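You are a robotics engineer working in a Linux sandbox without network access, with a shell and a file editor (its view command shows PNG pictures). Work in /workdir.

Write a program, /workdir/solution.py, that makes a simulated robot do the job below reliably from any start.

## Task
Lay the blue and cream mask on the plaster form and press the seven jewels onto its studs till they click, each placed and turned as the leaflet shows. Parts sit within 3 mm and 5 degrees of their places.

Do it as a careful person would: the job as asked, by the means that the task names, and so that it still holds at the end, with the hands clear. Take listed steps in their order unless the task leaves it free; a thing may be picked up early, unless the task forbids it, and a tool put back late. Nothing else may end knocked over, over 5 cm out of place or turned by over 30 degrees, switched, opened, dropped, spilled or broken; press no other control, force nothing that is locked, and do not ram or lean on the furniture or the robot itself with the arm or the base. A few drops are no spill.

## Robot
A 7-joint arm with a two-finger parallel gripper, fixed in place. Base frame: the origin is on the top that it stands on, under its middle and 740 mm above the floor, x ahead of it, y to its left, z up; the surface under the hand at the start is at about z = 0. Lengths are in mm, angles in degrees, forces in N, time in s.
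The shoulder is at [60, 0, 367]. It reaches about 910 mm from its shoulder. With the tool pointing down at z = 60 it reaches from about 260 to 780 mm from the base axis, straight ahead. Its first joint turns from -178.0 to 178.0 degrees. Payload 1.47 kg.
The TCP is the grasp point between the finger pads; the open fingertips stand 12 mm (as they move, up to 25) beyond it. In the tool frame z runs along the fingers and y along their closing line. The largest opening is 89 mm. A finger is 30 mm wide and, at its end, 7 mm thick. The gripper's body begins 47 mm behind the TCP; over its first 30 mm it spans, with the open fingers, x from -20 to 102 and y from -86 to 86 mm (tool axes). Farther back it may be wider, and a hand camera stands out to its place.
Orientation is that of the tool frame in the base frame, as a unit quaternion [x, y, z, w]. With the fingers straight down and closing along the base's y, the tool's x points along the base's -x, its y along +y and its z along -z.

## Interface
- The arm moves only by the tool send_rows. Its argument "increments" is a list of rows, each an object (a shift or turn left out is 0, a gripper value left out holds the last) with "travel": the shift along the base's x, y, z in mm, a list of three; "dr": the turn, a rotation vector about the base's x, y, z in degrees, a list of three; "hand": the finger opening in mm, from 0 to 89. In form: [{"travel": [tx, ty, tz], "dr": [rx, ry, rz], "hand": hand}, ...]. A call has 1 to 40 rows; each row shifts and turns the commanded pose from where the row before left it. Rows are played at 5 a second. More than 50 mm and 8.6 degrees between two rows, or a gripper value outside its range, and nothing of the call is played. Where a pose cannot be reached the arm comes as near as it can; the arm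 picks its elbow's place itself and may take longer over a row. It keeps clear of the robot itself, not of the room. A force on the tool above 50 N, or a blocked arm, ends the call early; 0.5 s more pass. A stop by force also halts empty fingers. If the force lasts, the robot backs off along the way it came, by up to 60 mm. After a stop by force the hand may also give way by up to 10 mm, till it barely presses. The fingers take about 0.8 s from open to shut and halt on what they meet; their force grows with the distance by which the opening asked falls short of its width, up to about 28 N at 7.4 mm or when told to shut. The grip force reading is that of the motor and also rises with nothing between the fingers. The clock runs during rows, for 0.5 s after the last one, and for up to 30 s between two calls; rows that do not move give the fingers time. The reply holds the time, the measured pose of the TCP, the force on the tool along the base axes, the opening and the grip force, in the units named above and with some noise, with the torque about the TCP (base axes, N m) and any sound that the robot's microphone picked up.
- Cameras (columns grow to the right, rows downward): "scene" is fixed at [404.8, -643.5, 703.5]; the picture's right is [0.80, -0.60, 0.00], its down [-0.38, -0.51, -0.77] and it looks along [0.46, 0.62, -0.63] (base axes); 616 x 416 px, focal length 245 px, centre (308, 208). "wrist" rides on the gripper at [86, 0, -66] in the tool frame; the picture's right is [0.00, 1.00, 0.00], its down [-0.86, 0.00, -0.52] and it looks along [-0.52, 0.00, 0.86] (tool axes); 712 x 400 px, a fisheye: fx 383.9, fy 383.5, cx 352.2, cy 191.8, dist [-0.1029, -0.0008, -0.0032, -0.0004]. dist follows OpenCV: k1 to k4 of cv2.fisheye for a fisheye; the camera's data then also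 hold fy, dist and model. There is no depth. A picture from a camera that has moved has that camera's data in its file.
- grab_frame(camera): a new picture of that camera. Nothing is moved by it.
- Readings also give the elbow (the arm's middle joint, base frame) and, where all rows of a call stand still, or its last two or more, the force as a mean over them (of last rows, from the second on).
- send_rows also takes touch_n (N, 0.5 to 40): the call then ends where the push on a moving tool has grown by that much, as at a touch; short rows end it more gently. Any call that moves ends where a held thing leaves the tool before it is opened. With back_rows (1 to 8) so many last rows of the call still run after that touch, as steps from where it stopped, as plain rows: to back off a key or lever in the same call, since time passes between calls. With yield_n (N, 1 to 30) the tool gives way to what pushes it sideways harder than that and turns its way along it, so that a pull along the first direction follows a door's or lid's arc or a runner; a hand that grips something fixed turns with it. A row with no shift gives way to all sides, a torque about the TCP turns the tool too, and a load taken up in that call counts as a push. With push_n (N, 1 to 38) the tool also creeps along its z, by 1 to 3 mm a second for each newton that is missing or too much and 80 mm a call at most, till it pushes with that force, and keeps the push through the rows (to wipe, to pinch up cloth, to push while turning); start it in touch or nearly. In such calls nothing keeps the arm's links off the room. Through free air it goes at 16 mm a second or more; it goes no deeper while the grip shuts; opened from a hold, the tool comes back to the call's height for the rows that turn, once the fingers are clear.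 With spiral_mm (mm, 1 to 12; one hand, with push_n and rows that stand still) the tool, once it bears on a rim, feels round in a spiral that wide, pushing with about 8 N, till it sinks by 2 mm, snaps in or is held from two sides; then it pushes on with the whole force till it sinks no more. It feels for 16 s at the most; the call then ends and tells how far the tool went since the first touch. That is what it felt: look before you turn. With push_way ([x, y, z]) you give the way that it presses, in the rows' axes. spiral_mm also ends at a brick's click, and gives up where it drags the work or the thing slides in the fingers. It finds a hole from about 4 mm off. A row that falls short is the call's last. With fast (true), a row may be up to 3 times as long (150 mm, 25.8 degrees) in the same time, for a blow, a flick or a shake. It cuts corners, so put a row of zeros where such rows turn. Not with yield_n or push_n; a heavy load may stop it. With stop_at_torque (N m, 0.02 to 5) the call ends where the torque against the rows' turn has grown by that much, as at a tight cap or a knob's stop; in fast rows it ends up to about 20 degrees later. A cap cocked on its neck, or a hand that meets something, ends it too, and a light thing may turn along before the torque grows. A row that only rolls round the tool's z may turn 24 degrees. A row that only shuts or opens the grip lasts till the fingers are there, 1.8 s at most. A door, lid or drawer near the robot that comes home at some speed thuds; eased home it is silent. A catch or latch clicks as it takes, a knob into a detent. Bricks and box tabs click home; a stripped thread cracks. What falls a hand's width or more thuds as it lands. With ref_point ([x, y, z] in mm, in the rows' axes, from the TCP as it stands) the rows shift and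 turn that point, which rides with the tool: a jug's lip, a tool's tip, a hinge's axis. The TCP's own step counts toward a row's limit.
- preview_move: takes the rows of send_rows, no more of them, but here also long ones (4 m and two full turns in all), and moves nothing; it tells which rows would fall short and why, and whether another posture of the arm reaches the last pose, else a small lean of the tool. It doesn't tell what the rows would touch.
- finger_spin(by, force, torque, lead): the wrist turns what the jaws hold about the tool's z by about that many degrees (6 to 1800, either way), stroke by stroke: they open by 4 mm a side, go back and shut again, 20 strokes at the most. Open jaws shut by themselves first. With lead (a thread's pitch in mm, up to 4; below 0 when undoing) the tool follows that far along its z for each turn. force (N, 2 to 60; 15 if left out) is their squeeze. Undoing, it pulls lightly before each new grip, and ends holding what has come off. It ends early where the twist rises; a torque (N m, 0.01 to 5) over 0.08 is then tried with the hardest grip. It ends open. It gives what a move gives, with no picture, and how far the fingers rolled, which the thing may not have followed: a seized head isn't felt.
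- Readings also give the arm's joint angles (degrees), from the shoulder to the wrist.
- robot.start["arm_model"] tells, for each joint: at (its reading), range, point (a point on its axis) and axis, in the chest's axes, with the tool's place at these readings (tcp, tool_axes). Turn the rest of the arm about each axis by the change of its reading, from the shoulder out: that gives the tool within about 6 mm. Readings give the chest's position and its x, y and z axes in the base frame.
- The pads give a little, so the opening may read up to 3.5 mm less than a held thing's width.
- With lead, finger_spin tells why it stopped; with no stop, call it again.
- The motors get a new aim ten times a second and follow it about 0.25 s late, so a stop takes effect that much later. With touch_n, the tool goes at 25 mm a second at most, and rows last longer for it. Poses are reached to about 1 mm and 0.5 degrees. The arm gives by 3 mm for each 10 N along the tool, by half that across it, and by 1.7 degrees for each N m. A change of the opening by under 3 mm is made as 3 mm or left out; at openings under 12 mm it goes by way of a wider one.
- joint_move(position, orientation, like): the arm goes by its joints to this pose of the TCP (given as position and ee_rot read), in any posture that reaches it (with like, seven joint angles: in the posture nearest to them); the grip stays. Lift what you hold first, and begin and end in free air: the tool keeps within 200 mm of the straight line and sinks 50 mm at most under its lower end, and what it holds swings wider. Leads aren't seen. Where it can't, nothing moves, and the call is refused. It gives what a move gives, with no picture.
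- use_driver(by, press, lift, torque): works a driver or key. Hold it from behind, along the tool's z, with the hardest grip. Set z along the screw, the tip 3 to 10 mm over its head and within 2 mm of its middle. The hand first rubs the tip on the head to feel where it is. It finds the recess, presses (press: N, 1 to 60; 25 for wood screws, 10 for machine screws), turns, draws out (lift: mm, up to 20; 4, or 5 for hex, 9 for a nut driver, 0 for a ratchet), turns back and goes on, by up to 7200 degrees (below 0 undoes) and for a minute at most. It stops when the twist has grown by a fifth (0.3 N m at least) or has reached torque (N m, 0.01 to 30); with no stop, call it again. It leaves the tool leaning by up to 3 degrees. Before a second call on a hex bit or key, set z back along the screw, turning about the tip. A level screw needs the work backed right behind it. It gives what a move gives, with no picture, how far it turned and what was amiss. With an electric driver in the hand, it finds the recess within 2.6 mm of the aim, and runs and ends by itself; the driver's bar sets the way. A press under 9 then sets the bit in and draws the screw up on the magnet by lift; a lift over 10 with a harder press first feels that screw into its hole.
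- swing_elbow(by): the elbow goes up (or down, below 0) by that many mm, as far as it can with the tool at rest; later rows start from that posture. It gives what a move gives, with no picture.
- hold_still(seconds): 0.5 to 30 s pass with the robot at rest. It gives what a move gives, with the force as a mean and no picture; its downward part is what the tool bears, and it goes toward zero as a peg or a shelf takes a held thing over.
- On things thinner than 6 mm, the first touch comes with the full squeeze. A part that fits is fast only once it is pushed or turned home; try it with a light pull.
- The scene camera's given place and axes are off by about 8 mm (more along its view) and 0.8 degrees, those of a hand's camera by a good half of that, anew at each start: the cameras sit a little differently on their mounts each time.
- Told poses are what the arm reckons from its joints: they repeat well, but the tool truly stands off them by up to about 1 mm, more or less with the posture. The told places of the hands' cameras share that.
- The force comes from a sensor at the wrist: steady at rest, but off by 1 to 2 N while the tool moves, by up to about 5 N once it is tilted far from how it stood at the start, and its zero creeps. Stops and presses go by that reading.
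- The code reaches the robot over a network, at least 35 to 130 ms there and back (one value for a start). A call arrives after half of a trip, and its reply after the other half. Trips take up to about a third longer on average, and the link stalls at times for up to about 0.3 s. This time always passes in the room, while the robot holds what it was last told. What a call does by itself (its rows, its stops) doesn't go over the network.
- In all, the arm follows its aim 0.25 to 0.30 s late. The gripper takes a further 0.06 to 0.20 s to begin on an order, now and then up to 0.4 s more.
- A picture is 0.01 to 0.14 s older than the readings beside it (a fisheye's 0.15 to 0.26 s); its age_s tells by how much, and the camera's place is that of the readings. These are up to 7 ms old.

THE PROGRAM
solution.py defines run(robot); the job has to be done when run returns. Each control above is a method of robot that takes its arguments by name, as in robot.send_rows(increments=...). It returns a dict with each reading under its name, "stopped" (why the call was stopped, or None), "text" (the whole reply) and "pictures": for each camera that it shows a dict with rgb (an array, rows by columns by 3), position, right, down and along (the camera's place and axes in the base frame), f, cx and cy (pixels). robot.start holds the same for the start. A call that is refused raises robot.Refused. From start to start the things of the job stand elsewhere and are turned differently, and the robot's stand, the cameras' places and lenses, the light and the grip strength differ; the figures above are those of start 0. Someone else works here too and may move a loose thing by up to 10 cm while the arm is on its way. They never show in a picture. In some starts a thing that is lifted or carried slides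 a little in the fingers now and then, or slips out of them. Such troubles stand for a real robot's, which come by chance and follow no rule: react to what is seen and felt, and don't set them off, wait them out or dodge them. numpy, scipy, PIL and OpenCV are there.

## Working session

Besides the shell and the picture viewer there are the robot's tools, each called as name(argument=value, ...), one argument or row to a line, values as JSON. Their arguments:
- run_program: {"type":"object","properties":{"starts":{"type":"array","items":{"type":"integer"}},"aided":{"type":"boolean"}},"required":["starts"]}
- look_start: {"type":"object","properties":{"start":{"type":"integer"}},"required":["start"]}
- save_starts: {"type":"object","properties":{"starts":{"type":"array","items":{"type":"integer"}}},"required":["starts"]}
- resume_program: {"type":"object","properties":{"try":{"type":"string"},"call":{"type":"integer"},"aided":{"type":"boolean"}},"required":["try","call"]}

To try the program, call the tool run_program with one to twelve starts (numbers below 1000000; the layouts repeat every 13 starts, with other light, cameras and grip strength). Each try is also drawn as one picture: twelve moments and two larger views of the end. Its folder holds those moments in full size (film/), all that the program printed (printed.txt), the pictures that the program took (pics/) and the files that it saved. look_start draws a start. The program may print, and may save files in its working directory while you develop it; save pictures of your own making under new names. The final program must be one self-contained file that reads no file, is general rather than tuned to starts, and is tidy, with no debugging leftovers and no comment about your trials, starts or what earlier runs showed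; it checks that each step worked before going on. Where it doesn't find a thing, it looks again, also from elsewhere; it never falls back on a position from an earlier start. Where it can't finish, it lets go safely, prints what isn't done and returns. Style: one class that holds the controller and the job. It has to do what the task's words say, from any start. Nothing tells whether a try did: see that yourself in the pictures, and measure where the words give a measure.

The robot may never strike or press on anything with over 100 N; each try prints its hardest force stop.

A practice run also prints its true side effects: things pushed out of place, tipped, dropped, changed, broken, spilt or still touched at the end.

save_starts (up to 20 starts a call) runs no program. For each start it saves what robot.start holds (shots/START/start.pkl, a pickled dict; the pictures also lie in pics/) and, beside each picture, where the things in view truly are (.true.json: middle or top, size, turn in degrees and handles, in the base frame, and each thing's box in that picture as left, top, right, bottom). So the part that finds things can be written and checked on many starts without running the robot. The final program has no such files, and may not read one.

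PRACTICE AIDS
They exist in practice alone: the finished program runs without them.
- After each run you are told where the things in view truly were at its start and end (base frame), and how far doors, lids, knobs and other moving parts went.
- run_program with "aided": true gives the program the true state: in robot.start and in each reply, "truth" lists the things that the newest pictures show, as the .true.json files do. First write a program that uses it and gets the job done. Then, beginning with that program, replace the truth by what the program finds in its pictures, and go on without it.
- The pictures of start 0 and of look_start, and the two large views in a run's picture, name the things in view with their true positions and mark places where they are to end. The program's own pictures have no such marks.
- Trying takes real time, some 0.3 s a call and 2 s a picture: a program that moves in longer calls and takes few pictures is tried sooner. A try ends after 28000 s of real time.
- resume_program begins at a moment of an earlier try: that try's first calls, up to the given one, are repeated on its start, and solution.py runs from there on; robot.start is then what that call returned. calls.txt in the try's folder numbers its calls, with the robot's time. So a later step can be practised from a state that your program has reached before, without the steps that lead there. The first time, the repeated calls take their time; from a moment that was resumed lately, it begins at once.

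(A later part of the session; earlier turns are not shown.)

```bash
cd /workdir && cat src/p3*.py src/p4*.py
```

```text
    # ------------------------------------------------------------------ the hand camera

    def snap(self):
        self.note(self.robot.hold_still(seconds=0.5))
        return self.view_of(self.robot.grab_frame(camera="wrist")["pictures"]["wrist"])

    def view_of(self, shot):
        """A picture with its camera, and the pixels that are neither lens rim nor hand."""
        axes = Rotation.from_matrix(np.transpose([shot["right"], shot["down"], shot["along"]])).as_matrix()
        view = SimpleNamespace(
            rgb=shot["rgb"].astype(np.float32), told=frame(axes, shot["position"]), dist=np.array(shot["dist"]),
            focus=np.array([shot["f"], shot["fy"]]), centre=np.array([shot["cx"], shot["cy"]]),
            tool=self.tool, colours={})
        view.light = (view.rgb / 255) ** 2.2
        rows, columns = np.indices(view.rgb.shape[:2])
        view.seen = (np.hypot(columns - view.centre[0], rows - view.centre[1]) < 0.86 * shot["f"]).astype(np.float32)
        view.seen[[0, -1]] = 0
        points = hand_shape(self.opening)[0]
        for side in (1, -1):
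            finger = points[(side * points[:, 1] > 0) & (points[:, 2] > -45)]
            hull = cv2.convexHull(self.project(view, place(self.tool, finger)).astype(np.int32))
            cv2.fillConvexPoly(view.seen, hull, 0)
            cv2.polylines(view.seen, [hull], True, 0, 8 if self.calibrated else 50)
        return view

    def colour(self, view, name):
        """How much each pixel has that colour, from 0 to 1."""
        if name not in view.colours:
            level = cv2.GaussianBlur(view.rgb, (0, 0), 0.6) * np.float32(100 * np.exp(BOARD_TINT) / self.white)
            log = np.log(level + 6)
            spot = np.clip((log[..., [0, 2]] - log[..., 1:2] + 2) * 50, 0, 200)
            lit = np.clip((level.max(-1) - 14) / 12, 0, 1)
            view.colours[name] = cv2.remap(self.chart[name], np.ascontiguousarray(spot), None, cv2.INTER_LINEAR) * lit
        return view.colours[name]

    def eye(self, view):
        return (view.told @ self.mount)[:3, 3]

    def project(self, view, points, mount=None):
        local = place(inverse(view.told @ (self.mount if mount is None else mount)), points)
        aside = np.hypot(local[..., 0], local[..., 1]) + 1e-9
        angle = np.minimum(np.arctan2(aside, local[..., 2]), 1.4)
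        bent = angle * np.polyval([*view.dist[::-1], 1], angle ** 2)
        return view.centre + view.focus * local[..., :2] * (bent / aside)[..., None]

    def visible(self, view, points):
        """Which points are in the picture, hidden neither by the hand nor by the robot's stand."""
        clear, sight = sample(view.seen, self.project(view, points)) > 0.99, self.eye(view) - points
        for level in np.linspace(STAND_PLATE[0][2], STAND_PLATE[1][2], 3):
            crossing = points + sight * np.clip((level - points[..., 2:]) / sight[..., 2:], 0, 1)
            clear &= box_distance(crossing, *STAND_PLATE) > 6
        return clear

    def from_above(self, views, images, points):
        """What the images show at the points, the nearest and steepest views first; 0 where unseen."""
        total, weights = 0, 0.002
        for view, image in zip(views, images):
            sight = self.eye(view) - points
            weight = self.visible(view, points) * (300 * sight[..., 2] / (sight ** 2).sum(-1)) ** 3
            total, weights = total + sample(image, self.project(view, points)) * weight, weights + weight
        return np.float32(total / weights)

    def layer(self, views, name, points):
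        """1 where the points have that colour, -1 where they have another, 0 where unseen."""
        return self.from_above(views, [2 * self.colour(view, name) - 1 for view in views], points)

    def trace(self, view, image, points, onward, contrast, reach):
        """The nearest strong edges across the model's: their pixels, normals and strength."""
        pixels = self.project(view, points)
        along = unit(self.project(view, points + 0.1 * unit(onward)) - pixels)
        normal, blur = along[:, ::-1] * [1, -1], max(0.7, reach / 8)
        steps = np.arange(-reach - 3, reach + 3.1, 0.5)
        line = pixels[:, None] + steps[:, None] * normal[:, None]
        profile = np.atleast_3d(np.mean([sample(image, line + side * along[:, None]) for side in (-1, 0, 1)], 0))
        slope = 5 * blur * ndimage.gaussian_filter1d(profile, 2 * blur, axis=1, order=1, mode="nearest")
        rise = np.linalg.norm(slope, axis=-1) if contrast is None else np.einsum("nsc,nc->ns", slope, contrast)
        rise = rise / np.sqrt(profile.mean((1, 2))[:, None] + 0.02)
        best = np.argmax((rise * np.exp(-0.5 * (steps / reach) ** 2))[:, 3:-3], 1) + 3
        best += np.argmax(np.take_along_axis(rise, best[:, None] + np.arange(-2, 3), 1), 1) - 2
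        before, peak, after = np.take_along_axis(rise, best[:, None] + np.arange(-1, 2), 1).T
        offset = steps[best] + 0.25 * np.clip((after - before) / (2 * peak - before - after + 1e-9), -2, 2)
        return pixels + offset[:, None] * normal, normal, peak * (peak >= np.maximum(before, after))

    def fit(self, views, pose, edges, reaches, firm=LOOSE, colour=None, calibrate=False):
        """Fit a model's edges to the pictures. Gives the pose and the share of edges that agree."""
        step = np.zeros(12 if calibrate else 6)
        held, mount = np.r_[firm, MOUNT_FIRM][:len(step)], self.mount

        def state(step):
            return nudged(pose, step[:6]), nudged(mount, step[6:]) if calibrate else mount

        def misses(step):
            moved, camera = state(step)
            return np.concatenate([((self.project(view, place(moved, local), camera) - pixels) * normal).sum(1)
                                   for view, local, pixels, normal in marks])

        def softened(step, scale):
            miss = misses(step)
            return np.r_[np.sign(miss) * scale * np.sqrt(np.log1p((miss / scale) ** 2)), step * held]

        for reach in reaches:
            moved, marks, expected = state(step)[0], [], 0
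            for view in views:
                local, onward, contrast = edges(place(inverse(moved), self.eye(view)))
                points, image = place(moved, local), view.light
                if colour:
                    image, contrast = self.colour(view, colour), -np.ones((len(local), 1))
                pixels, normal, strength = self.trace(view, image, points, onward @ moved[:3, :3].T, contrast, reach)
                shown = self.visible(view, points)
                keep = shown & (strength > (0.3 if colour else 0.05))
                marks.append((view, local[keep], pixels[keep], normal[keep]))
                expected += shown.sum()
            step = least_squares(softened, step, args=(max(0.5, reach / 4),), max_nfev=12).x
            self.mount = state(step)[1]
        return state(step)[0], np.sum(np.abs(misses(step)) < 1) / max(expected, 40)

    def viewpoints(self, target, distance, width):
        """Workable tool poses that show the target from that far, and how much of it each shows."""
        side, slant = lattice(np.arange(-150, 151, 30), (-35, -18, 0, 18, 35)).T
        rotation = hand_turn(azimuth(target - SHOULDER) + side, slant - 31.15)
        poses = frame(rotation, target - rotation @ (LENS + distance * SIGHT))
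        poses = poses[self.workable(poses, self.opening, 14) & (self.room_with_load(poses) >= 14)]
        ends = target + width * np.array([0 * X, X, -X, Y, -Y])[:, None]
        sight = place(poses, LENS)[:, None, None] - ends
        lines = ends + unit(sight) * np.linspace(50, distance, 10)[:, None]
        return poses, (self.distance(lines).min(-1) > 0).mean(-1)

    def look(self, target, distance, width=10, others=()):
        """A picture of the target: from above, or from as unlike the other views as may be."""
        for farther in (1, 1.3, 1.7):
            poses, shown = self.viewpoints(target, distance * farther, width)
            if not np.any(shown > 0.5):
                continue
            sights = poses[:, :3, :3] @ SIGHT
            swing = np.linalg.norm(turn_vector(poses[:, :3, :3] @ self.tool[:3, :3].T), axis=1)
            merit = -np.degrees(np.arccos(np.clip(-sights[:, 2], -1, 1)))
            if others:
                merit = np.min([60 * np.linalg.norm(sights - other.told[:3, 2], axis=1)
                                + 12 * np.linalg.norm(poses[:, :3, 1] - other.told[:3, 0], axis=1)
                                for other in others], 0)
            flatness = np.maximum(145 - tilt_of(poses), 0)
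            for pose in poses[np.argsort(0.12 * swing + 0.8 * flatness - merit - 200 * shown)][:4]:
                if self.travel(pose):
                    return self.snap()
        return None

    def views_of(self, target, distance, width, count, views=()):
        views = list(views)
        for _ in range(count - len(views)):
            view = self.look(target, distance, width, views)
            views += [view] if view is not None else []
        return views

    # ------------------------------------------------------------------ finding the big things

    def overlook(self, target):
        """A picture of a spot from higher than anything on the table, and from near the robot."""
        outward = (target - SHOULDER) * [1, 1, 0]
        span = np.linalg.norm(outward)
        back = span - np.clip(span, 330, 450)
        rotation = hand_turn(azimuth(outward), -31.15 - np.degrees(np.arctan2(back, OVERLOOK)))
        eye = SHOULDER + unit(outward) * (span - back) + OVERLOOK * Z
        self.travel(frame(rotation, eye - rotation @ LENS))
        return self.snap()

    def place_board(self, views):
        """Fit the board, the least red of all large surfaces; false if none is in the pictures."""
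        logs = [np.log(cv2.blur(view.rgb, (5, 5)) + 4) for view in views]
        lit = [(view.seen > 0) & (log[..., 1] > np.median(log[..., 1]) - 0.7) for view, log in zip(views, logs)]
        tints = [log[..., [0, 2]] - log[..., 1:2] for log in logs]
        pool = np.vstack([tint[where] for tint, where in zip(tints, lit)])
        own = np.median(pool[pool[:, 0] < np.percentile(pool[:, 0], 5)], 0)
        images = [np.clip((0.1 - np.linalg.norm(tint - own, axis=-1)) / 0.03, -1, 1) * where
                  for tint, where in zip(tints, lit)]
        floor = floor_grid(frame(origin=SHOULDER), (1100, 1100), 8)
        layers = [self.from_above(views, images, floor + BOARD_TOP * Z)]

        def stencil(x, y):
            outside = np.maximum(np.abs(x) - BOARD_HALF[0], np.abs(y) - BOARD_HALF[1])
            return [np.clip(-outside / 4, -1, 1) * (outside < 50)]

        pose, score = best_spot(layers, floor, stencil, 490, np.arange(0, 180, 3))
        if score < 15000:
            return False
        pose, _ = best_spot(layers, floor, stencil, 490, azimuth(pose[:3, 0]) + np.arange(-2, 2.1, 0.5))
        self.board = pose @ frame(turn(Z, 180 * (pose[:3, 1] @ pose[:3, 3] < 0)))
        inside = place(self.board, lattice(np.arange(-380, 381, 10), np.arange(-110, 111, 10), (BOARD_TOP,)))
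        colours = []
        for view, image in zip(views, images):
            pixels = self.project(view, inside)
            colours.append(sample(view.rgb, pixels)[sample(image, pixels) > 0.5])
        self.white = np.median(np.vstack(colours), 0)
        return True

    def find_board(self):
        """Find the board and take pictures that cover it."""
        views, facing = [self.view_of(self.robot.start["pictures"]["wrist"])], azimuth(self.tool[:3, 3] - SHOULDER)
        for swing in (0, 60, -60, 120, -120, 180):
            if self.place_board(views):
                break
            views.append(self.overlook(SHOULDER + turn(Z, facing + swing) @ (500 * X)))
        for _ in range(3):
            if self.board is None:
                raise Unfinished("the board was not found")
            before = self.board
            self.overview = self.cover_board()
            self.place_board(views + self.overview)
            if gap_between(before, self.board)[0] < 120:
                break
        self.measure_board(self.overview, (12, 6, 3))

    def measure_board(self, views, reaches):
        self.board = levelled(self.fit(views, self.board, board_edges, reaches, 30 * LEVEL, "board")[0], 0)

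    def cover_board(self):
        spots = place(self.board, np.outer((-290, 0, 290), X))
        if np.linalg.norm(spots[0] - self.tool[:3, 3]) > np.linalg.norm(spots[-1] - self.tool[:3, 3]):
            spots = spots[::-1]
        return [self.overlook(spot) for spot in spots]

    def place_leaflet(self, views):
        """Find the lower edge of the leaflet that stands behind the board."""
        floor = floor_grid(self.board @ frame(origin=(0, 205, 0)), (600, 72), 3)
        layer = (self.layer(views, "pale", floor) - self.layer(views, "wood", floor)) / 2

        def stencil(x, y):
            return [np.where((np.abs(x) < LEAFLET_HALF) & (y > 0), 1, -1) * (np.abs(y) < 24) * (np.abs(x) < 250)]

        pose, score = best_spot([layer], floor, stencil, 255, azimuth(self.board[:3, 0]) + np.arange(-12, 12.1, 1))
        self.leaflet = SimpleNamespace(pose=pose, half=LEAFLET_HALF + 5)
        if score < 9000:
            self.leaflet = SimpleNamespace(pose=self.board @ frame(origin=(0, 155, 0)), half=400)

    def work_floor(self, height, cell, centre=None, half=(540, 300)):
        """A level grid over the work, and which of its points are not on the leaflet."""
        floor = floor_grid(self.board if centre is None else centre, half, cell) + height * Z
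        x, y, _ = np.moveaxis(place(inverse(self.leaflet.pose), floor), -1, 0)
        return floor, (y < -0.4 * height) | (np.abs(x) > self.leaflet.half + 10 + y)

    def spot_form(self, views):
        floor, free = self.work_floor(BOARD_TOP + 25, 4)

        def stencil(x, y):
            outside = np.maximum(np.abs(x) - FORM_HALF[0], np.abs(y) - FORM_HALF[1])
            return [np.where(outside < 0, 1, -1) * (outside < 20)]

        layer = np.where(free, self.layer(views, "pale", floor), -1)
        pose, score = best_spot([layer], floor, stencil, 140, np.arange(0, 180, 4))
        return shifted(pose, -25 * Z) if score > 14000 else None

    def brow_side(self, views, pose):
        """The form's pose turned so that its eyes, which sit below its middle, show their walls."""
        angles = np.radians(np.arange(0, 360, 10))
        ring = np.c_[19 * np.cos(angles), 8 * np.sin(angles) * np.abs(np.sin(angles)) ** 0.6]
        x, y = (FORM_EYE + ring @ turn(Z, EYE_SLANT)[:2, :2].T).T
        ring = np.c_[x, y, FORM_TOP + arch(x) + 4]
        both, shade = [pose, pose @ frame(turn(Z, 180))], np.zeros(2)
        for view in views:
            rough = ndimage.gaussian_gradient_magnitude(np.log(view.rgb.mean(-1) + 5), 1.8)
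            shade += [sample(rough, self.project(view, place(way, np.vstack([ring, ring * [-1, 1, 1]])))).mean() for way in both]
        return both[np.argmax(shade)]

    def measure_form(self, views, pose):
        """Fit the form; the first time, the camera's seat on the hand is fitted with it."""
        mount, first = self.mount, not self.calibrated
        pose, _ = self.fit(views[:1], pose, form_edges, (30, 15), LEVEL, "pale")
        pose, _ = self.fit(views, pose, form_edges, (30, 14, 6), LOOSE, "pale", first)
        pose, agreement = self.fit(views, pose, form_edges, (4, 2, 2), LOOSE, None, first)
        if agreement < 0.55:
            self.mount = mount
            return False
        self.form, self.calibrated = self.brow_side(views, pose), True
        return True

    def spot_mask(self, views, height, centre=None, half=(540, 300)):
        """Roughly where the mask lies with its ends at that height."""
        floor, free = self.work_floor(height + 27, 3, centre, half)
        layers = [(self.layer(views, name, floor) + np.abs(self.layer(views, name, floor))) / 2 * free for name in ("blue", "pale")]

        def stencil(x, y):
            brow, band, chin = (np.interp(np.abs(x), *line[:2]) for line in MASK_LINES[:3])
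            blue, cream = (y < brow) & (y > band), (y < band) & (y > chin)
            near = (np.abs(x) < 105) & (np.abs(y) < 55)
            return [np.where(blue & (np.abs(x) < 92), 1, -0.5 * near), 0.2 * (cream - 1.0 * blue) * (np.abs(x) < 92)]

        pose, score = best_spot(layers, floor, stencil, 120, np.arange(0, 360, 5))
        return shifted(pose, -27 * Z) if score > 1200 else None

    def measure_mask(self, views, pose, firm=LOOSE, squeeze=1.0):
        """The mask's pose fitted to the pictures from a guess within a few mm, or None."""
        def edges(eye):
            points, onward, contrast = mask_edges(eye)
            sights = points[:, None] + unit(eye - points)[:, None] * np.arange(0, 40, 3)[:, None]
            bare = np.ones(len(points), bool)
            for boss, kind in self.set.items():
                bare &= jewel_distance(sights - BOSSES[boss], kind).min(1) > 1.5
            return (points + (squeeze - 1) * (points[:, 1:2] - CHEEK[1]) * Y)[bare], onward[bare], contrast[bare]

        fits = []
        for reaches in ((5,), (20, 12, 8, 5)):
            start = self.fit(views, pose, edges, reaches, np.maximum(firm, 2 * LEVEL))[0]
            fits.append(self.fit(views, start, edges, (3, 2), firm))
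        pose, agreement = max(fits, key=lambda fit: fit[1])
        self.agreement = agreement
        return pose if agreement > 0.45 else None

    def survey(self):
        """Find the board and the leaflet, and roughly everything that lies there."""
        self.open_wide()
        self.find_board()
        self.place_leaflet(self.overview)
        self.form, self.mask = self.spot_form(self.overview), self.spot_mask(self.overview, BOARD_TOP)
        self.loose = self.spot_jewels(self.overview)
        self.find_form()
        self.measure_board(self.overview, (6, 3, 2))

    def look_round(self, attempt):
        """New pictures of the whole board, from other places at each attempt."""
        if attempt == 0:
            self.overview = self.cover_board()
        else:
            spots = lattice((-1, 1), np.linspace(-1, 1, 3 + attempt), (0,))
            spots = np.c_[spots[:, 1] * spots[:, 0] * 360, spots[:, 0] * (50 + 40 * attempt), spots[:, 2]]
            views = [self.look(spot, 330, 0) for spot in place(self.board, spots)]
            self.overview = [view for view in views if view is not None] or self.overview
        return self.overview

    def find_form(self):
        for attempt in range(4):
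            if self.form is not None:
                views = self.views_of(place(self.form, 30 * Z), 230, 60, 4)
                if len(views) > 1 and self.measure_form(views, self.form):
                    return
            self.form = self.spot_form(self.look_round(attempt))
        raise Unfinished("the plaster form was not found")

    def find_mask(self):
        """Measure the mask from close by; look for it anew if it is not where it was."""
        self.open_wide()
        for attempt in range(4):
            if self.mask is not None:
                views = self.views_of(place(self.mask, 25 * Z), 200, 60, 3)
                pose = self.measure_mask(views, self.mask) if views else None
                for height in (BOARD_TOP, BOARD_TOP + MASK_SEAT[2]) if views and pose is None else ():
                    rough = self.spot_mask(views, height, self.mask, (170, 170))
                    if pose is None and rough is not None:
                        pose = self.measure_mask(views, rough)
                if pose is not None:
                    self.mask = pose
                    return views
            self.mask = self.spot_mask(self.look_round(attempt), BOARD_TOP)
        raise Unfinished("the mask was not found")
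```

```bash
cd /workdir && cat src/p5*.py src/p6*.py
```

```text
    # ------------------------------------------------------------------ finding the jewels

    def evidence(self, view, kind):
        """For and against each pixel being that jewel's cup, and being its stone."""
        if (kind, "evidence") not in view.colours:
            stone, gold = self.colour(view, kind), self.colour(view, "gold")
            cup = gold if kind == "orange" else gold + 0.3 * self.colour(view, "orange")
            other = sum(self.colour(view, name) for name in TINTS if name not in (kind, "gold", "orange", "pale"))
            other[ndimage.binary_fill_holes(stone > 0.5) & (stone < 0.5)] = 0
            alike = 0.6 if kind == "orange" else 0.0
            view.colours[kind, "evidence"] = np.dstack(
                [cup + alike * stone - other, stone + alike * cup - other]) * view.seen[..., None]
        return view.colours[kind, "evidence"]

    def likeness(self, views, kind, poses, skin):
        """The area, in square mm a view, that speaks for the jewel at each pose; and all its area."""
        middles, areas, stone = skin
        points, areas, total, whole = place(poses, middles), areas @ np.swapaxes(poses[:, :3, :3], 1, 2), 0, 0
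        for view in views:
            sight = self.eye(view) - points
            span = np.linalg.norm(sight, axis=-1)
            facing = np.maximum((areas * sight).sum(-1), 0) * span.mean() ** 2 / span ** 3
            votes = sample(self.evidence(view, kind), self.project(view, points))
            total, whole = total + (facing * np.where(stone, votes[..., 1], votes[..., 0])).sum(1), whole + facing.sum(1)
        return total / len(views), whole / len(views)

    def fit_jewel(self, views, kind, pose, firm=LOOSE, level=None, spacing=0.8):
        """The jewel's best pose near a guess, the area that speaks for it and that area's share."""
        skin, corners = jewel_skin(kind, spacing), jewel_corners(kind)
        scale = 1 / np.hypot(np.repeat([1, 1 / 6], 3), firm)
        probes = 0.3 * spacing * np.vstack([np.eye(6), -np.eye(6)])

        def cost(step):
            steps = (step + probes) * scale
            poses = nudged(pose, steps, JEWEL_MIDDLE)
            costs = 30 * np.sum((steps * firm) ** 2, 1) - self.likeness(views, kind, poses, skin)[0]
            if level is not None:
                costs += 4 * (place(poses, corners)[..., 2].min(1) - level) ** 2
            return costs.mean(), (costs[:6] - costs[6:]) / (0.6 * spacing)

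        found = minimize(cost, np.zeros(6), jac=True, method="L-BFGS-B", options={"maxfun": 30, "maxls": 5, "ftol": 1e-5})
        pose = nudged(pose, found.x * scale, JEWEL_MIDDLE)
        area, whole = self.likeness(views, kind, pose[None], skin)
        return SimpleNamespace(kind=kind, pose=pose, level=level, score=-found.fun, share=area[0] / whole[0], doubt=1.0)

    def trace_rim(self, view, kind, pose):
        """An upright jewel's pose refined by its gold rim, if the view looks down on it."""
        if unit(place(inverse(pose), self.eye(view)))[2] < 0.9:
            return pose
        yellow = cv2.GaussianBlur(view.rgb[..., :2].min(-1) - view.rgb[..., 2], (0, 0), 0.6)
        rim = np.pad(finer(outline(kind), 0.5), ((0, 0), (0, 1)), constant_values=RIM_HEIGHT)
        outward = np.cross(unit(np.roll(rim, -1, 0) - np.roll(rim, 1, 0)), Z)

        def moved(step):
            return pose @ frame(turn(Z, 4 * step[2]), [*step[:2], 0])

        def cost(step):
            rings = rim + outward * (np.array([-1, 0, 1]) + step[3] - RIM_INSET)[:, None, None]
            pixels = self.project(view, place(moved(step), rings))
            return ndimage.map_coordinates(yellow, pixels.T[::-1], order=1).mean(0) @ [0.3, -1, 0.7]

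        start = np.vstack([np.zeros(4), 0.4 * np.eye(4)])
        step = minimize(cost, start[0], method="Nelder-Mead", options={"initial_simplex": start, "xatol": 0.01, "fatol": 0.01}).x
        return moved(step) if np.abs(step).max() < 2 else pose

    def jewel_tint(self, view):
        """How much each pixel has a jewel's colour, with the glints on the stones filled in."""
        tint = sum(self.colour(view, name) for name in ("gold", *SAME_AFTER))
        return np.maximum(tint, ndimage.binary_fill_holes(tint > 0.5) * self.colour(view, "pale"))

    def spot_jewels(self, views, centre=None, half=(540, 270)):
        """Small patches of jewel colour on and round the board, the nearest to it first."""
        floor, free = self.work_floor(13, 2, centre, half)
        clear = [SimpleNamespace(**{**vars(view), "seen": view.seen.copy()}) for view in views]
        for view in clear:
            for pose, top, reach in ((self.mask, MASK_TOP + 6, (97, 50)), (self.form, FORM_TOP, FORM_HALF)):
                if pose is not None:
                    block = lattice(np.linspace(-1, 1, 9) * reach[0], (-reach[1], reach[1]), (0, 1))
                    block[:, 2] *= top + arch(block[:, 0])
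                    hull = cv2.convexHull(self.project(view, place(pose, block)).astype(np.int32))
                    cv2.fillConvexPoly(view.seen, hull, 0)
        tint = self.from_above(clear, [self.jewel_tint(view) for view in views], floor) * free
        stones = {kind: cv2.blur(self.from_above(clear, [self.colour(view, kind) for view in views], floor), (7, 7))
                  for kind in SAME_AFTER}
        near, round_it = cv2.GaussianBlur(tint, (0, 0), 2.2), cv2.GaussianBlur(tint, (0, 0), 10)
        peaks = (near == cv2.dilate(near, np.ones((15, 15)))) & (near > 0.3) & (near > 2.2 * round_it)
        spots = []
        for peak in zip(*np.nonzero(peaks)):
            kind = max(stones, key=lambda name: stones[name][peak])
            spots.append(SimpleNamespace(kind=kind if stones[kind][peak] > 0.25 else None, doubt=ROUGH,
                                         pose=frame(origin=floor[peak] - 4 * Z)))
        return sorted(spots, key=lambda spot: self.off_board(spot.pose[:3, 3]))

    def off_board(self, points):
        """How far points lie outside the board's edge."""
        return np.max(np.abs(place(inverse(self.board), points)[..., :2]) - BOARD_HALF, -1)

    def jewel_near(self, views, spot, reach):
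        """The middle of the jewel that the views show nearest to a spot."""
        steps = np.arange(-reach, reach + 1, 1.5)
        points = lattice(steps, steps, np.arange(4, 19, 2)) + spot * [1, 1, 0]
        votes = np.exp(-0.5 * np.sum((points - spot)[:, :2] ** 2, 1) / reach ** 2)
        for view in views:
            blur = 6 * view.focus[0] / np.linalg.norm(self.eye(view) - spot)
            votes *= sample(cv2.GaussianBlur(self.jewel_tint(view), (0, 0), blur), self.project(view, points)) + 0.02
        return points[np.argmax(votes)]

    def identify(self, views, middle):
        """The jewel round a point: of which kind it is and how it rests on the board or the table."""
        guesses, sight = [], np.mean([unit(self.eye(view) - middle) for view in views], 0)
        outside = self.off_board(middle)
        levels = [0.0] * int(outside > -10) + [BOARD_TOP] * int(outside < 8)
        for kind, period in SAME_AFTER.items():
            lean, tilt, spin = lattice(np.arange(0, 360, 30), (0, 35, 90, 130, 180), np.arange(0, period or 1, 30)).T
            keep = (tilt % 180 > 0) | (lean == 0)
            rotations, tilt = (turn(Z, lean) @ turn(X, tilt) @ turn(Z, spin))[keep], tilt[keep]
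            poses = frame(rotations, middle - rotations @ JEWEL_MIDDLE)
            lowest = place(poses, jewel_corners(kind))[..., 2].min(1)
            for level in levels:
                resting = shifted(poses, np.outer(level - lowest, sight / sight[2]))
                areas = self.likeness(views, kind, resting, jewel_skin(kind, 2.5))[0]
                for angle in np.unique(tilt):
                    best = np.argmax(np.where(tilt == angle, areas, -np.inf))
                    guesses.append((areas[best], kind, resting[best], level))
        fits = [self.fit_jewel(views, kind, pose, LOOSE, level, 1.8)
                for _, kind, pose, level in sorted(guesses, key=lambda guess: -guess[0])[:8]]
        best = max(fits, key=lambda fit: fit.score)
        return self.fit_jewel(views, best.kind, best.pose, LOOSE, best.level)

    def study(self, spot):
        """Replace a roughly known jewel by a measured one, or drop it if none is there."""
        middle, jewel = place(spot.pose, JEWEL_MIDDLE), None
        views = self.views_of(middle, 165, 10, 1)
        self.forget(spot)
        near = [other for other in self.unknown_spots(views, spot.pose, (70, 70))] if views else []
        if near:
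            spot = min(near, key=lambda other: np.linalg.norm(other.pose[:3, 3] - middle))
            middle = place(spot.pose, JEWEL_MIDDLE)
            self.loose.append(spot)
            views = self.views_of(middle, 165, 10, 3, views)
            self.forget(spot)
            if abs(self.off_board(middle)) < 25:
                self.measure_board(views + self.overview, (10, 5, 3))
            jewel = self.identify(views, self.jewel_near(views, middle, 12))
        if jewel is not None and jewel.share > 0.27:
            if tilt_of(jewel.pose) < UPRIGHT:
                pose = self.fit_jewel(views, jewel.kind, levelled(jewel.pose, jewel.level), 10 * LEVEL).pose
                jewel.pose = self.trace_rim(views[0], jewel.kind, pose)
            self.loose.append(jewel)

    def forget(self, jewel):
        self.loose = [other for other in self.loose if other is not jewel]

    def unknown_spots(self, views, centre=None, half=(540, 270)):
        """Spotted jewels that are not among the known ones."""
        return [spot for spot in self.spot_jewels(views, centre, half)
                if all(np.linalg.norm((spot.pose - other.pose)[:2, 3]) > 16 for other in self.loose)]

    def study_all(self):
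        while any(jewel.doubt == ROUGH for jewel in self.loose):
            self.study(min((jewel for jewel in self.loose if jewel.doubt == ROUGH),
                           key=lambda jewel: np.linalg.norm(jewel.pose[:3, 3] - self.tool[:3, 3])))

    def find_jewel(self, kind):
        """A measured loose jewel of that kind; failing that, one whose stone is hidden."""
        for attempt in range(4):
            self.study_all()
            found = ([jewel for jewel in self.loose if jewel.kind == kind]
                     or [jewel for jewel in self.loose if tilt_of(jewel.pose) > 110])
            if found:
                return min(found, key=lambda jewel: tilt_of(jewel.pose))
            if attempt < 3:
                self.loose += self.unknown_spots(self.look_round(attempt))
        raise Unfinished(f"no {kind} jewel was found")

    # ------------------------------------------------------------------ taking and leaving

    def back_off(self, way=HOVER):
        """Draw the hand back along its fingers."""
        self.glide(self.tool @ frame(origin=-way * Z), 10.0)

    def hover(self, grasp, opening):
        """Stand off a grasp with the fingers at that opening; false if that place was not reached."""
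        if opening < self.opening - 2:
            self.grip(opening)
        if not self.travel(grasp @ frame(origin=-HOVER * Z), HOVER * grasp[:3, 2]):
            return False
        if opening > self.opening + 2:
            self.grip(opening)
        return True

    def holds(self, hold):
        return hold.least < self.opening < hold.most

    def take(self, grasp, hold):
        """Go in to a grasp and shut; true if a thing of the right width is held."""
        self.glide(grasp @ frame(origin=-22 * Z), 10.0)
        if self.glide(grasp, 4.0, touch_n=7):
            self.settle_at(grasp)
        elif gap_between(self.tool, grasp)[0] < 2.5:
            self.back_off(1.0)
        if gap_between(self.tool, grasp)[0] < 3.5:
            self.grip(hold.shut)
            self.closed = self.opening
            if self.holds(hold):
                return True
            self.grip(hold.wide)
        self.back_off()
        return False

    def release(self, opening):
        self.grip(opening)
        self.load = None
        self.back_off()

    # ------------------------------------------------------------------ the mask

    def mask_seat(self):
        return self.form @ frame(origin=MASK_SEAT)

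    def mask_lies_home(self):
        return np.linalg.norm(place(self.mask, BOSSES) - place(self.mask_seat(), BOSSES), axis=1).max() < 3.2

    def take_mask(self, grasp, hold):
        """Take the mask by a grasp in its own frame; its pose in the tool's frame, or None."""
        if not self.hover(self.mask @ grasp, hold.wide):
            return None
        seen = self.measure_mask([self.snap()], self.mask, 20 * LEVEL)
        if seen is None or gap_between(seen, self.mask)[0] > 6 or not self.take(seen @ grasp, hold):
            return None
        return inverse(self.tool) @ seen

    def mask_within_reach(self, grasps, hold, spare=2.0):
        return self.room_to_reach(grasps, (hold.wide, hold.width), spare, ["mask"]) > 0

    def letting_go_heights(self, grasps, hold):
        """For each grasp, the least height over the mask's seat where the hand has room; 0 if none."""
        heights = np.arange(1.0, 15.0)
        ends = (self.mask_seat() @ frame(origin=heights[:, None] * Z))[:, None] @ grasps
        free = self.mask_within_reach(ends.reshape(-1, 4, 4), hold, 1.5).reshape(len(heights), -1)
        return heights[free.argmax(0)] * free.any(0)

    def tow_mask(self, cheeks, skip):
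        """Slide the mask by its middle stud to where a cheek can be gripped; false if there is no way."""
        studs = stud_grasps()[self.mask_within_reach(self.mask @ stud_grasps(), STUD_HOLD)]
        body = place(self.mask, lattice(np.linspace(-1, 1, 13) * MASK_HALF[0], np.linspace(-1, 1, 7) * MASK_HALF[1], (4, 14)))
        least = min(self.distance(body, ["mask"]).min() - 0.5, 3)
        for span, bearing in lattice(np.arange(30, 181, 15), np.arange(0, 360, 20)) if len(studs) else ():
            shifts = np.linspace(0, span, 7)[:, None] * (turn(Z, bearing) @ X)
            if (self.distance(body + shifts[:, None], ["mask"]).min() < least
                    or not self.mask_within_reach(shifted(self.mask @ cheeks, shifts[-1]), CHEEK_HOLD, 5.0).any()):
                continue
            free = [stud for stud in studs if self.mask_within_reach(shifted(self.mask @ stud, shifts), STUD_HOLD).all()]
            if free:
                free.sort(key=lambda stud: -abs((self.mask @ stud)[:3, 1] @ shifts[-1]))
                held = self.take_mask(free[skip % len(free)], STUD_HOLD)
                if held is not None:
                    self.glide(shifted(self.tool, shifts[-1] + 10 * unit(shifts[-1])), 4.0, touch_n=8)
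                    self.mask = self.tool @ held
                    self.release(STUD_HOLD.wide)
                return True
        return False

    def carry_mask(self, grasp, hold, height):
        """Take the mask and let it go that high over its seat; put it back if the form has gone."""
        held, form_is_there = self.take_mask(grasp, hold), True
        if held is None:
            return
        lay, self.mask, self.load = self.tool, None, place(held, mask_corners())
        self.glide(shifted(self.tool, 25 * Z), 6.0)
        over = self.mask_seat() @ frame(origin=26 * Z)
        arrived = self.holds(hold) and self.travel(over @ inverse(held), -25 * Z) and self.holds(hold)
        if arrived:
            view, squeeze = self.snap(), min(self.opening / CHEEK_FREE, 1) if hold is CHEEK_HOLD else 1
            seen = self.measure_mask([view], self.tool @ held, np.full(6, 0.5), squeeze)
            held = held if seen is None else inverse(self.tool) @ seen
            self.form_agreement = self.fit([view], self.form, form_edges, (8, 4, 2), 20 * LEVEL)[1]
            form_is_there = self.form_agreement > 0.25
        if arrived and form_is_there:
            self.glide(over @ inverse(held), 5.0)
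            self.settle_at(over @ inverse(held))
            self.glide(self.mask_seat() @ frame(origin=height * Z) @ inverse(held), 3.0, touch_n=5)
        elif self.holds(hold) and self.travel(shifted(lay, 25 * Z)):
            self.glide(lay, 4.0, touch_n=5)
        self.mask = self.tool @ held
        self.release(hold.wide)
        if gap_between(self.mask, self.mask_seat())[0] < 20:
            self.mask = self.mask_seat()
        if not form_is_there:
            self.find_form()

    def move_mask(self, skip):
        """Bring the mask to the form by a cheek; failing that, tow it clear or carry it by a stud."""
        for grasps, hold in ((cheek_grasps(), CHEEK_HOLD), (stud_grasps(), STUD_HOLD))[:1 if self.set else 2]:
            heights = self.letting_go_heights(grasps, hold)
            usable = np.flatnonzero((heights > 0) & self.mask_within_reach(self.mask @ grasps, hold))
            if len(usable):
                choice = usable[skip % len(usable)]
                self.carry_mask(grasps[choice], hold, heights[choice])
                return
            if hold is CHEEK_HOLD and heights.any() and not self.set and self.tow_mask(grasps[heights > 0], skip):
                return
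        raise Unfinished("the mask cannot be reached")

    def follow_form(self, views):
        """Measure the form anew in pictures of the mask that lies on it."""
        fits = [self.fit(views, guess, form_edges, (8, 4, 2, 2), LEVEL)
                for guess in (self.mask @ frame(origin=-MASK_SEAT), self.form)]
        pose, agreement = max(fits, key=lambda fit: fit[1])
        if agreement > 0.5:
            self.form = pose
        else:
            self.find_form()

    def lay_mask(self):
        """See to it that the mask lies home on the form; gives the pictures that show it there."""
        for attempt in range(10):
            views = self.find_mask()
            if self.mask[2, 3] > BOARD_TOP + 6:
                self.follow_form(views)
            self.laid = self.mask_lies_home()
            if self.laid:
                return views
            self.move_mask(attempt // 2)
        raise Unfinished("the mask does not lie home on the form")
```

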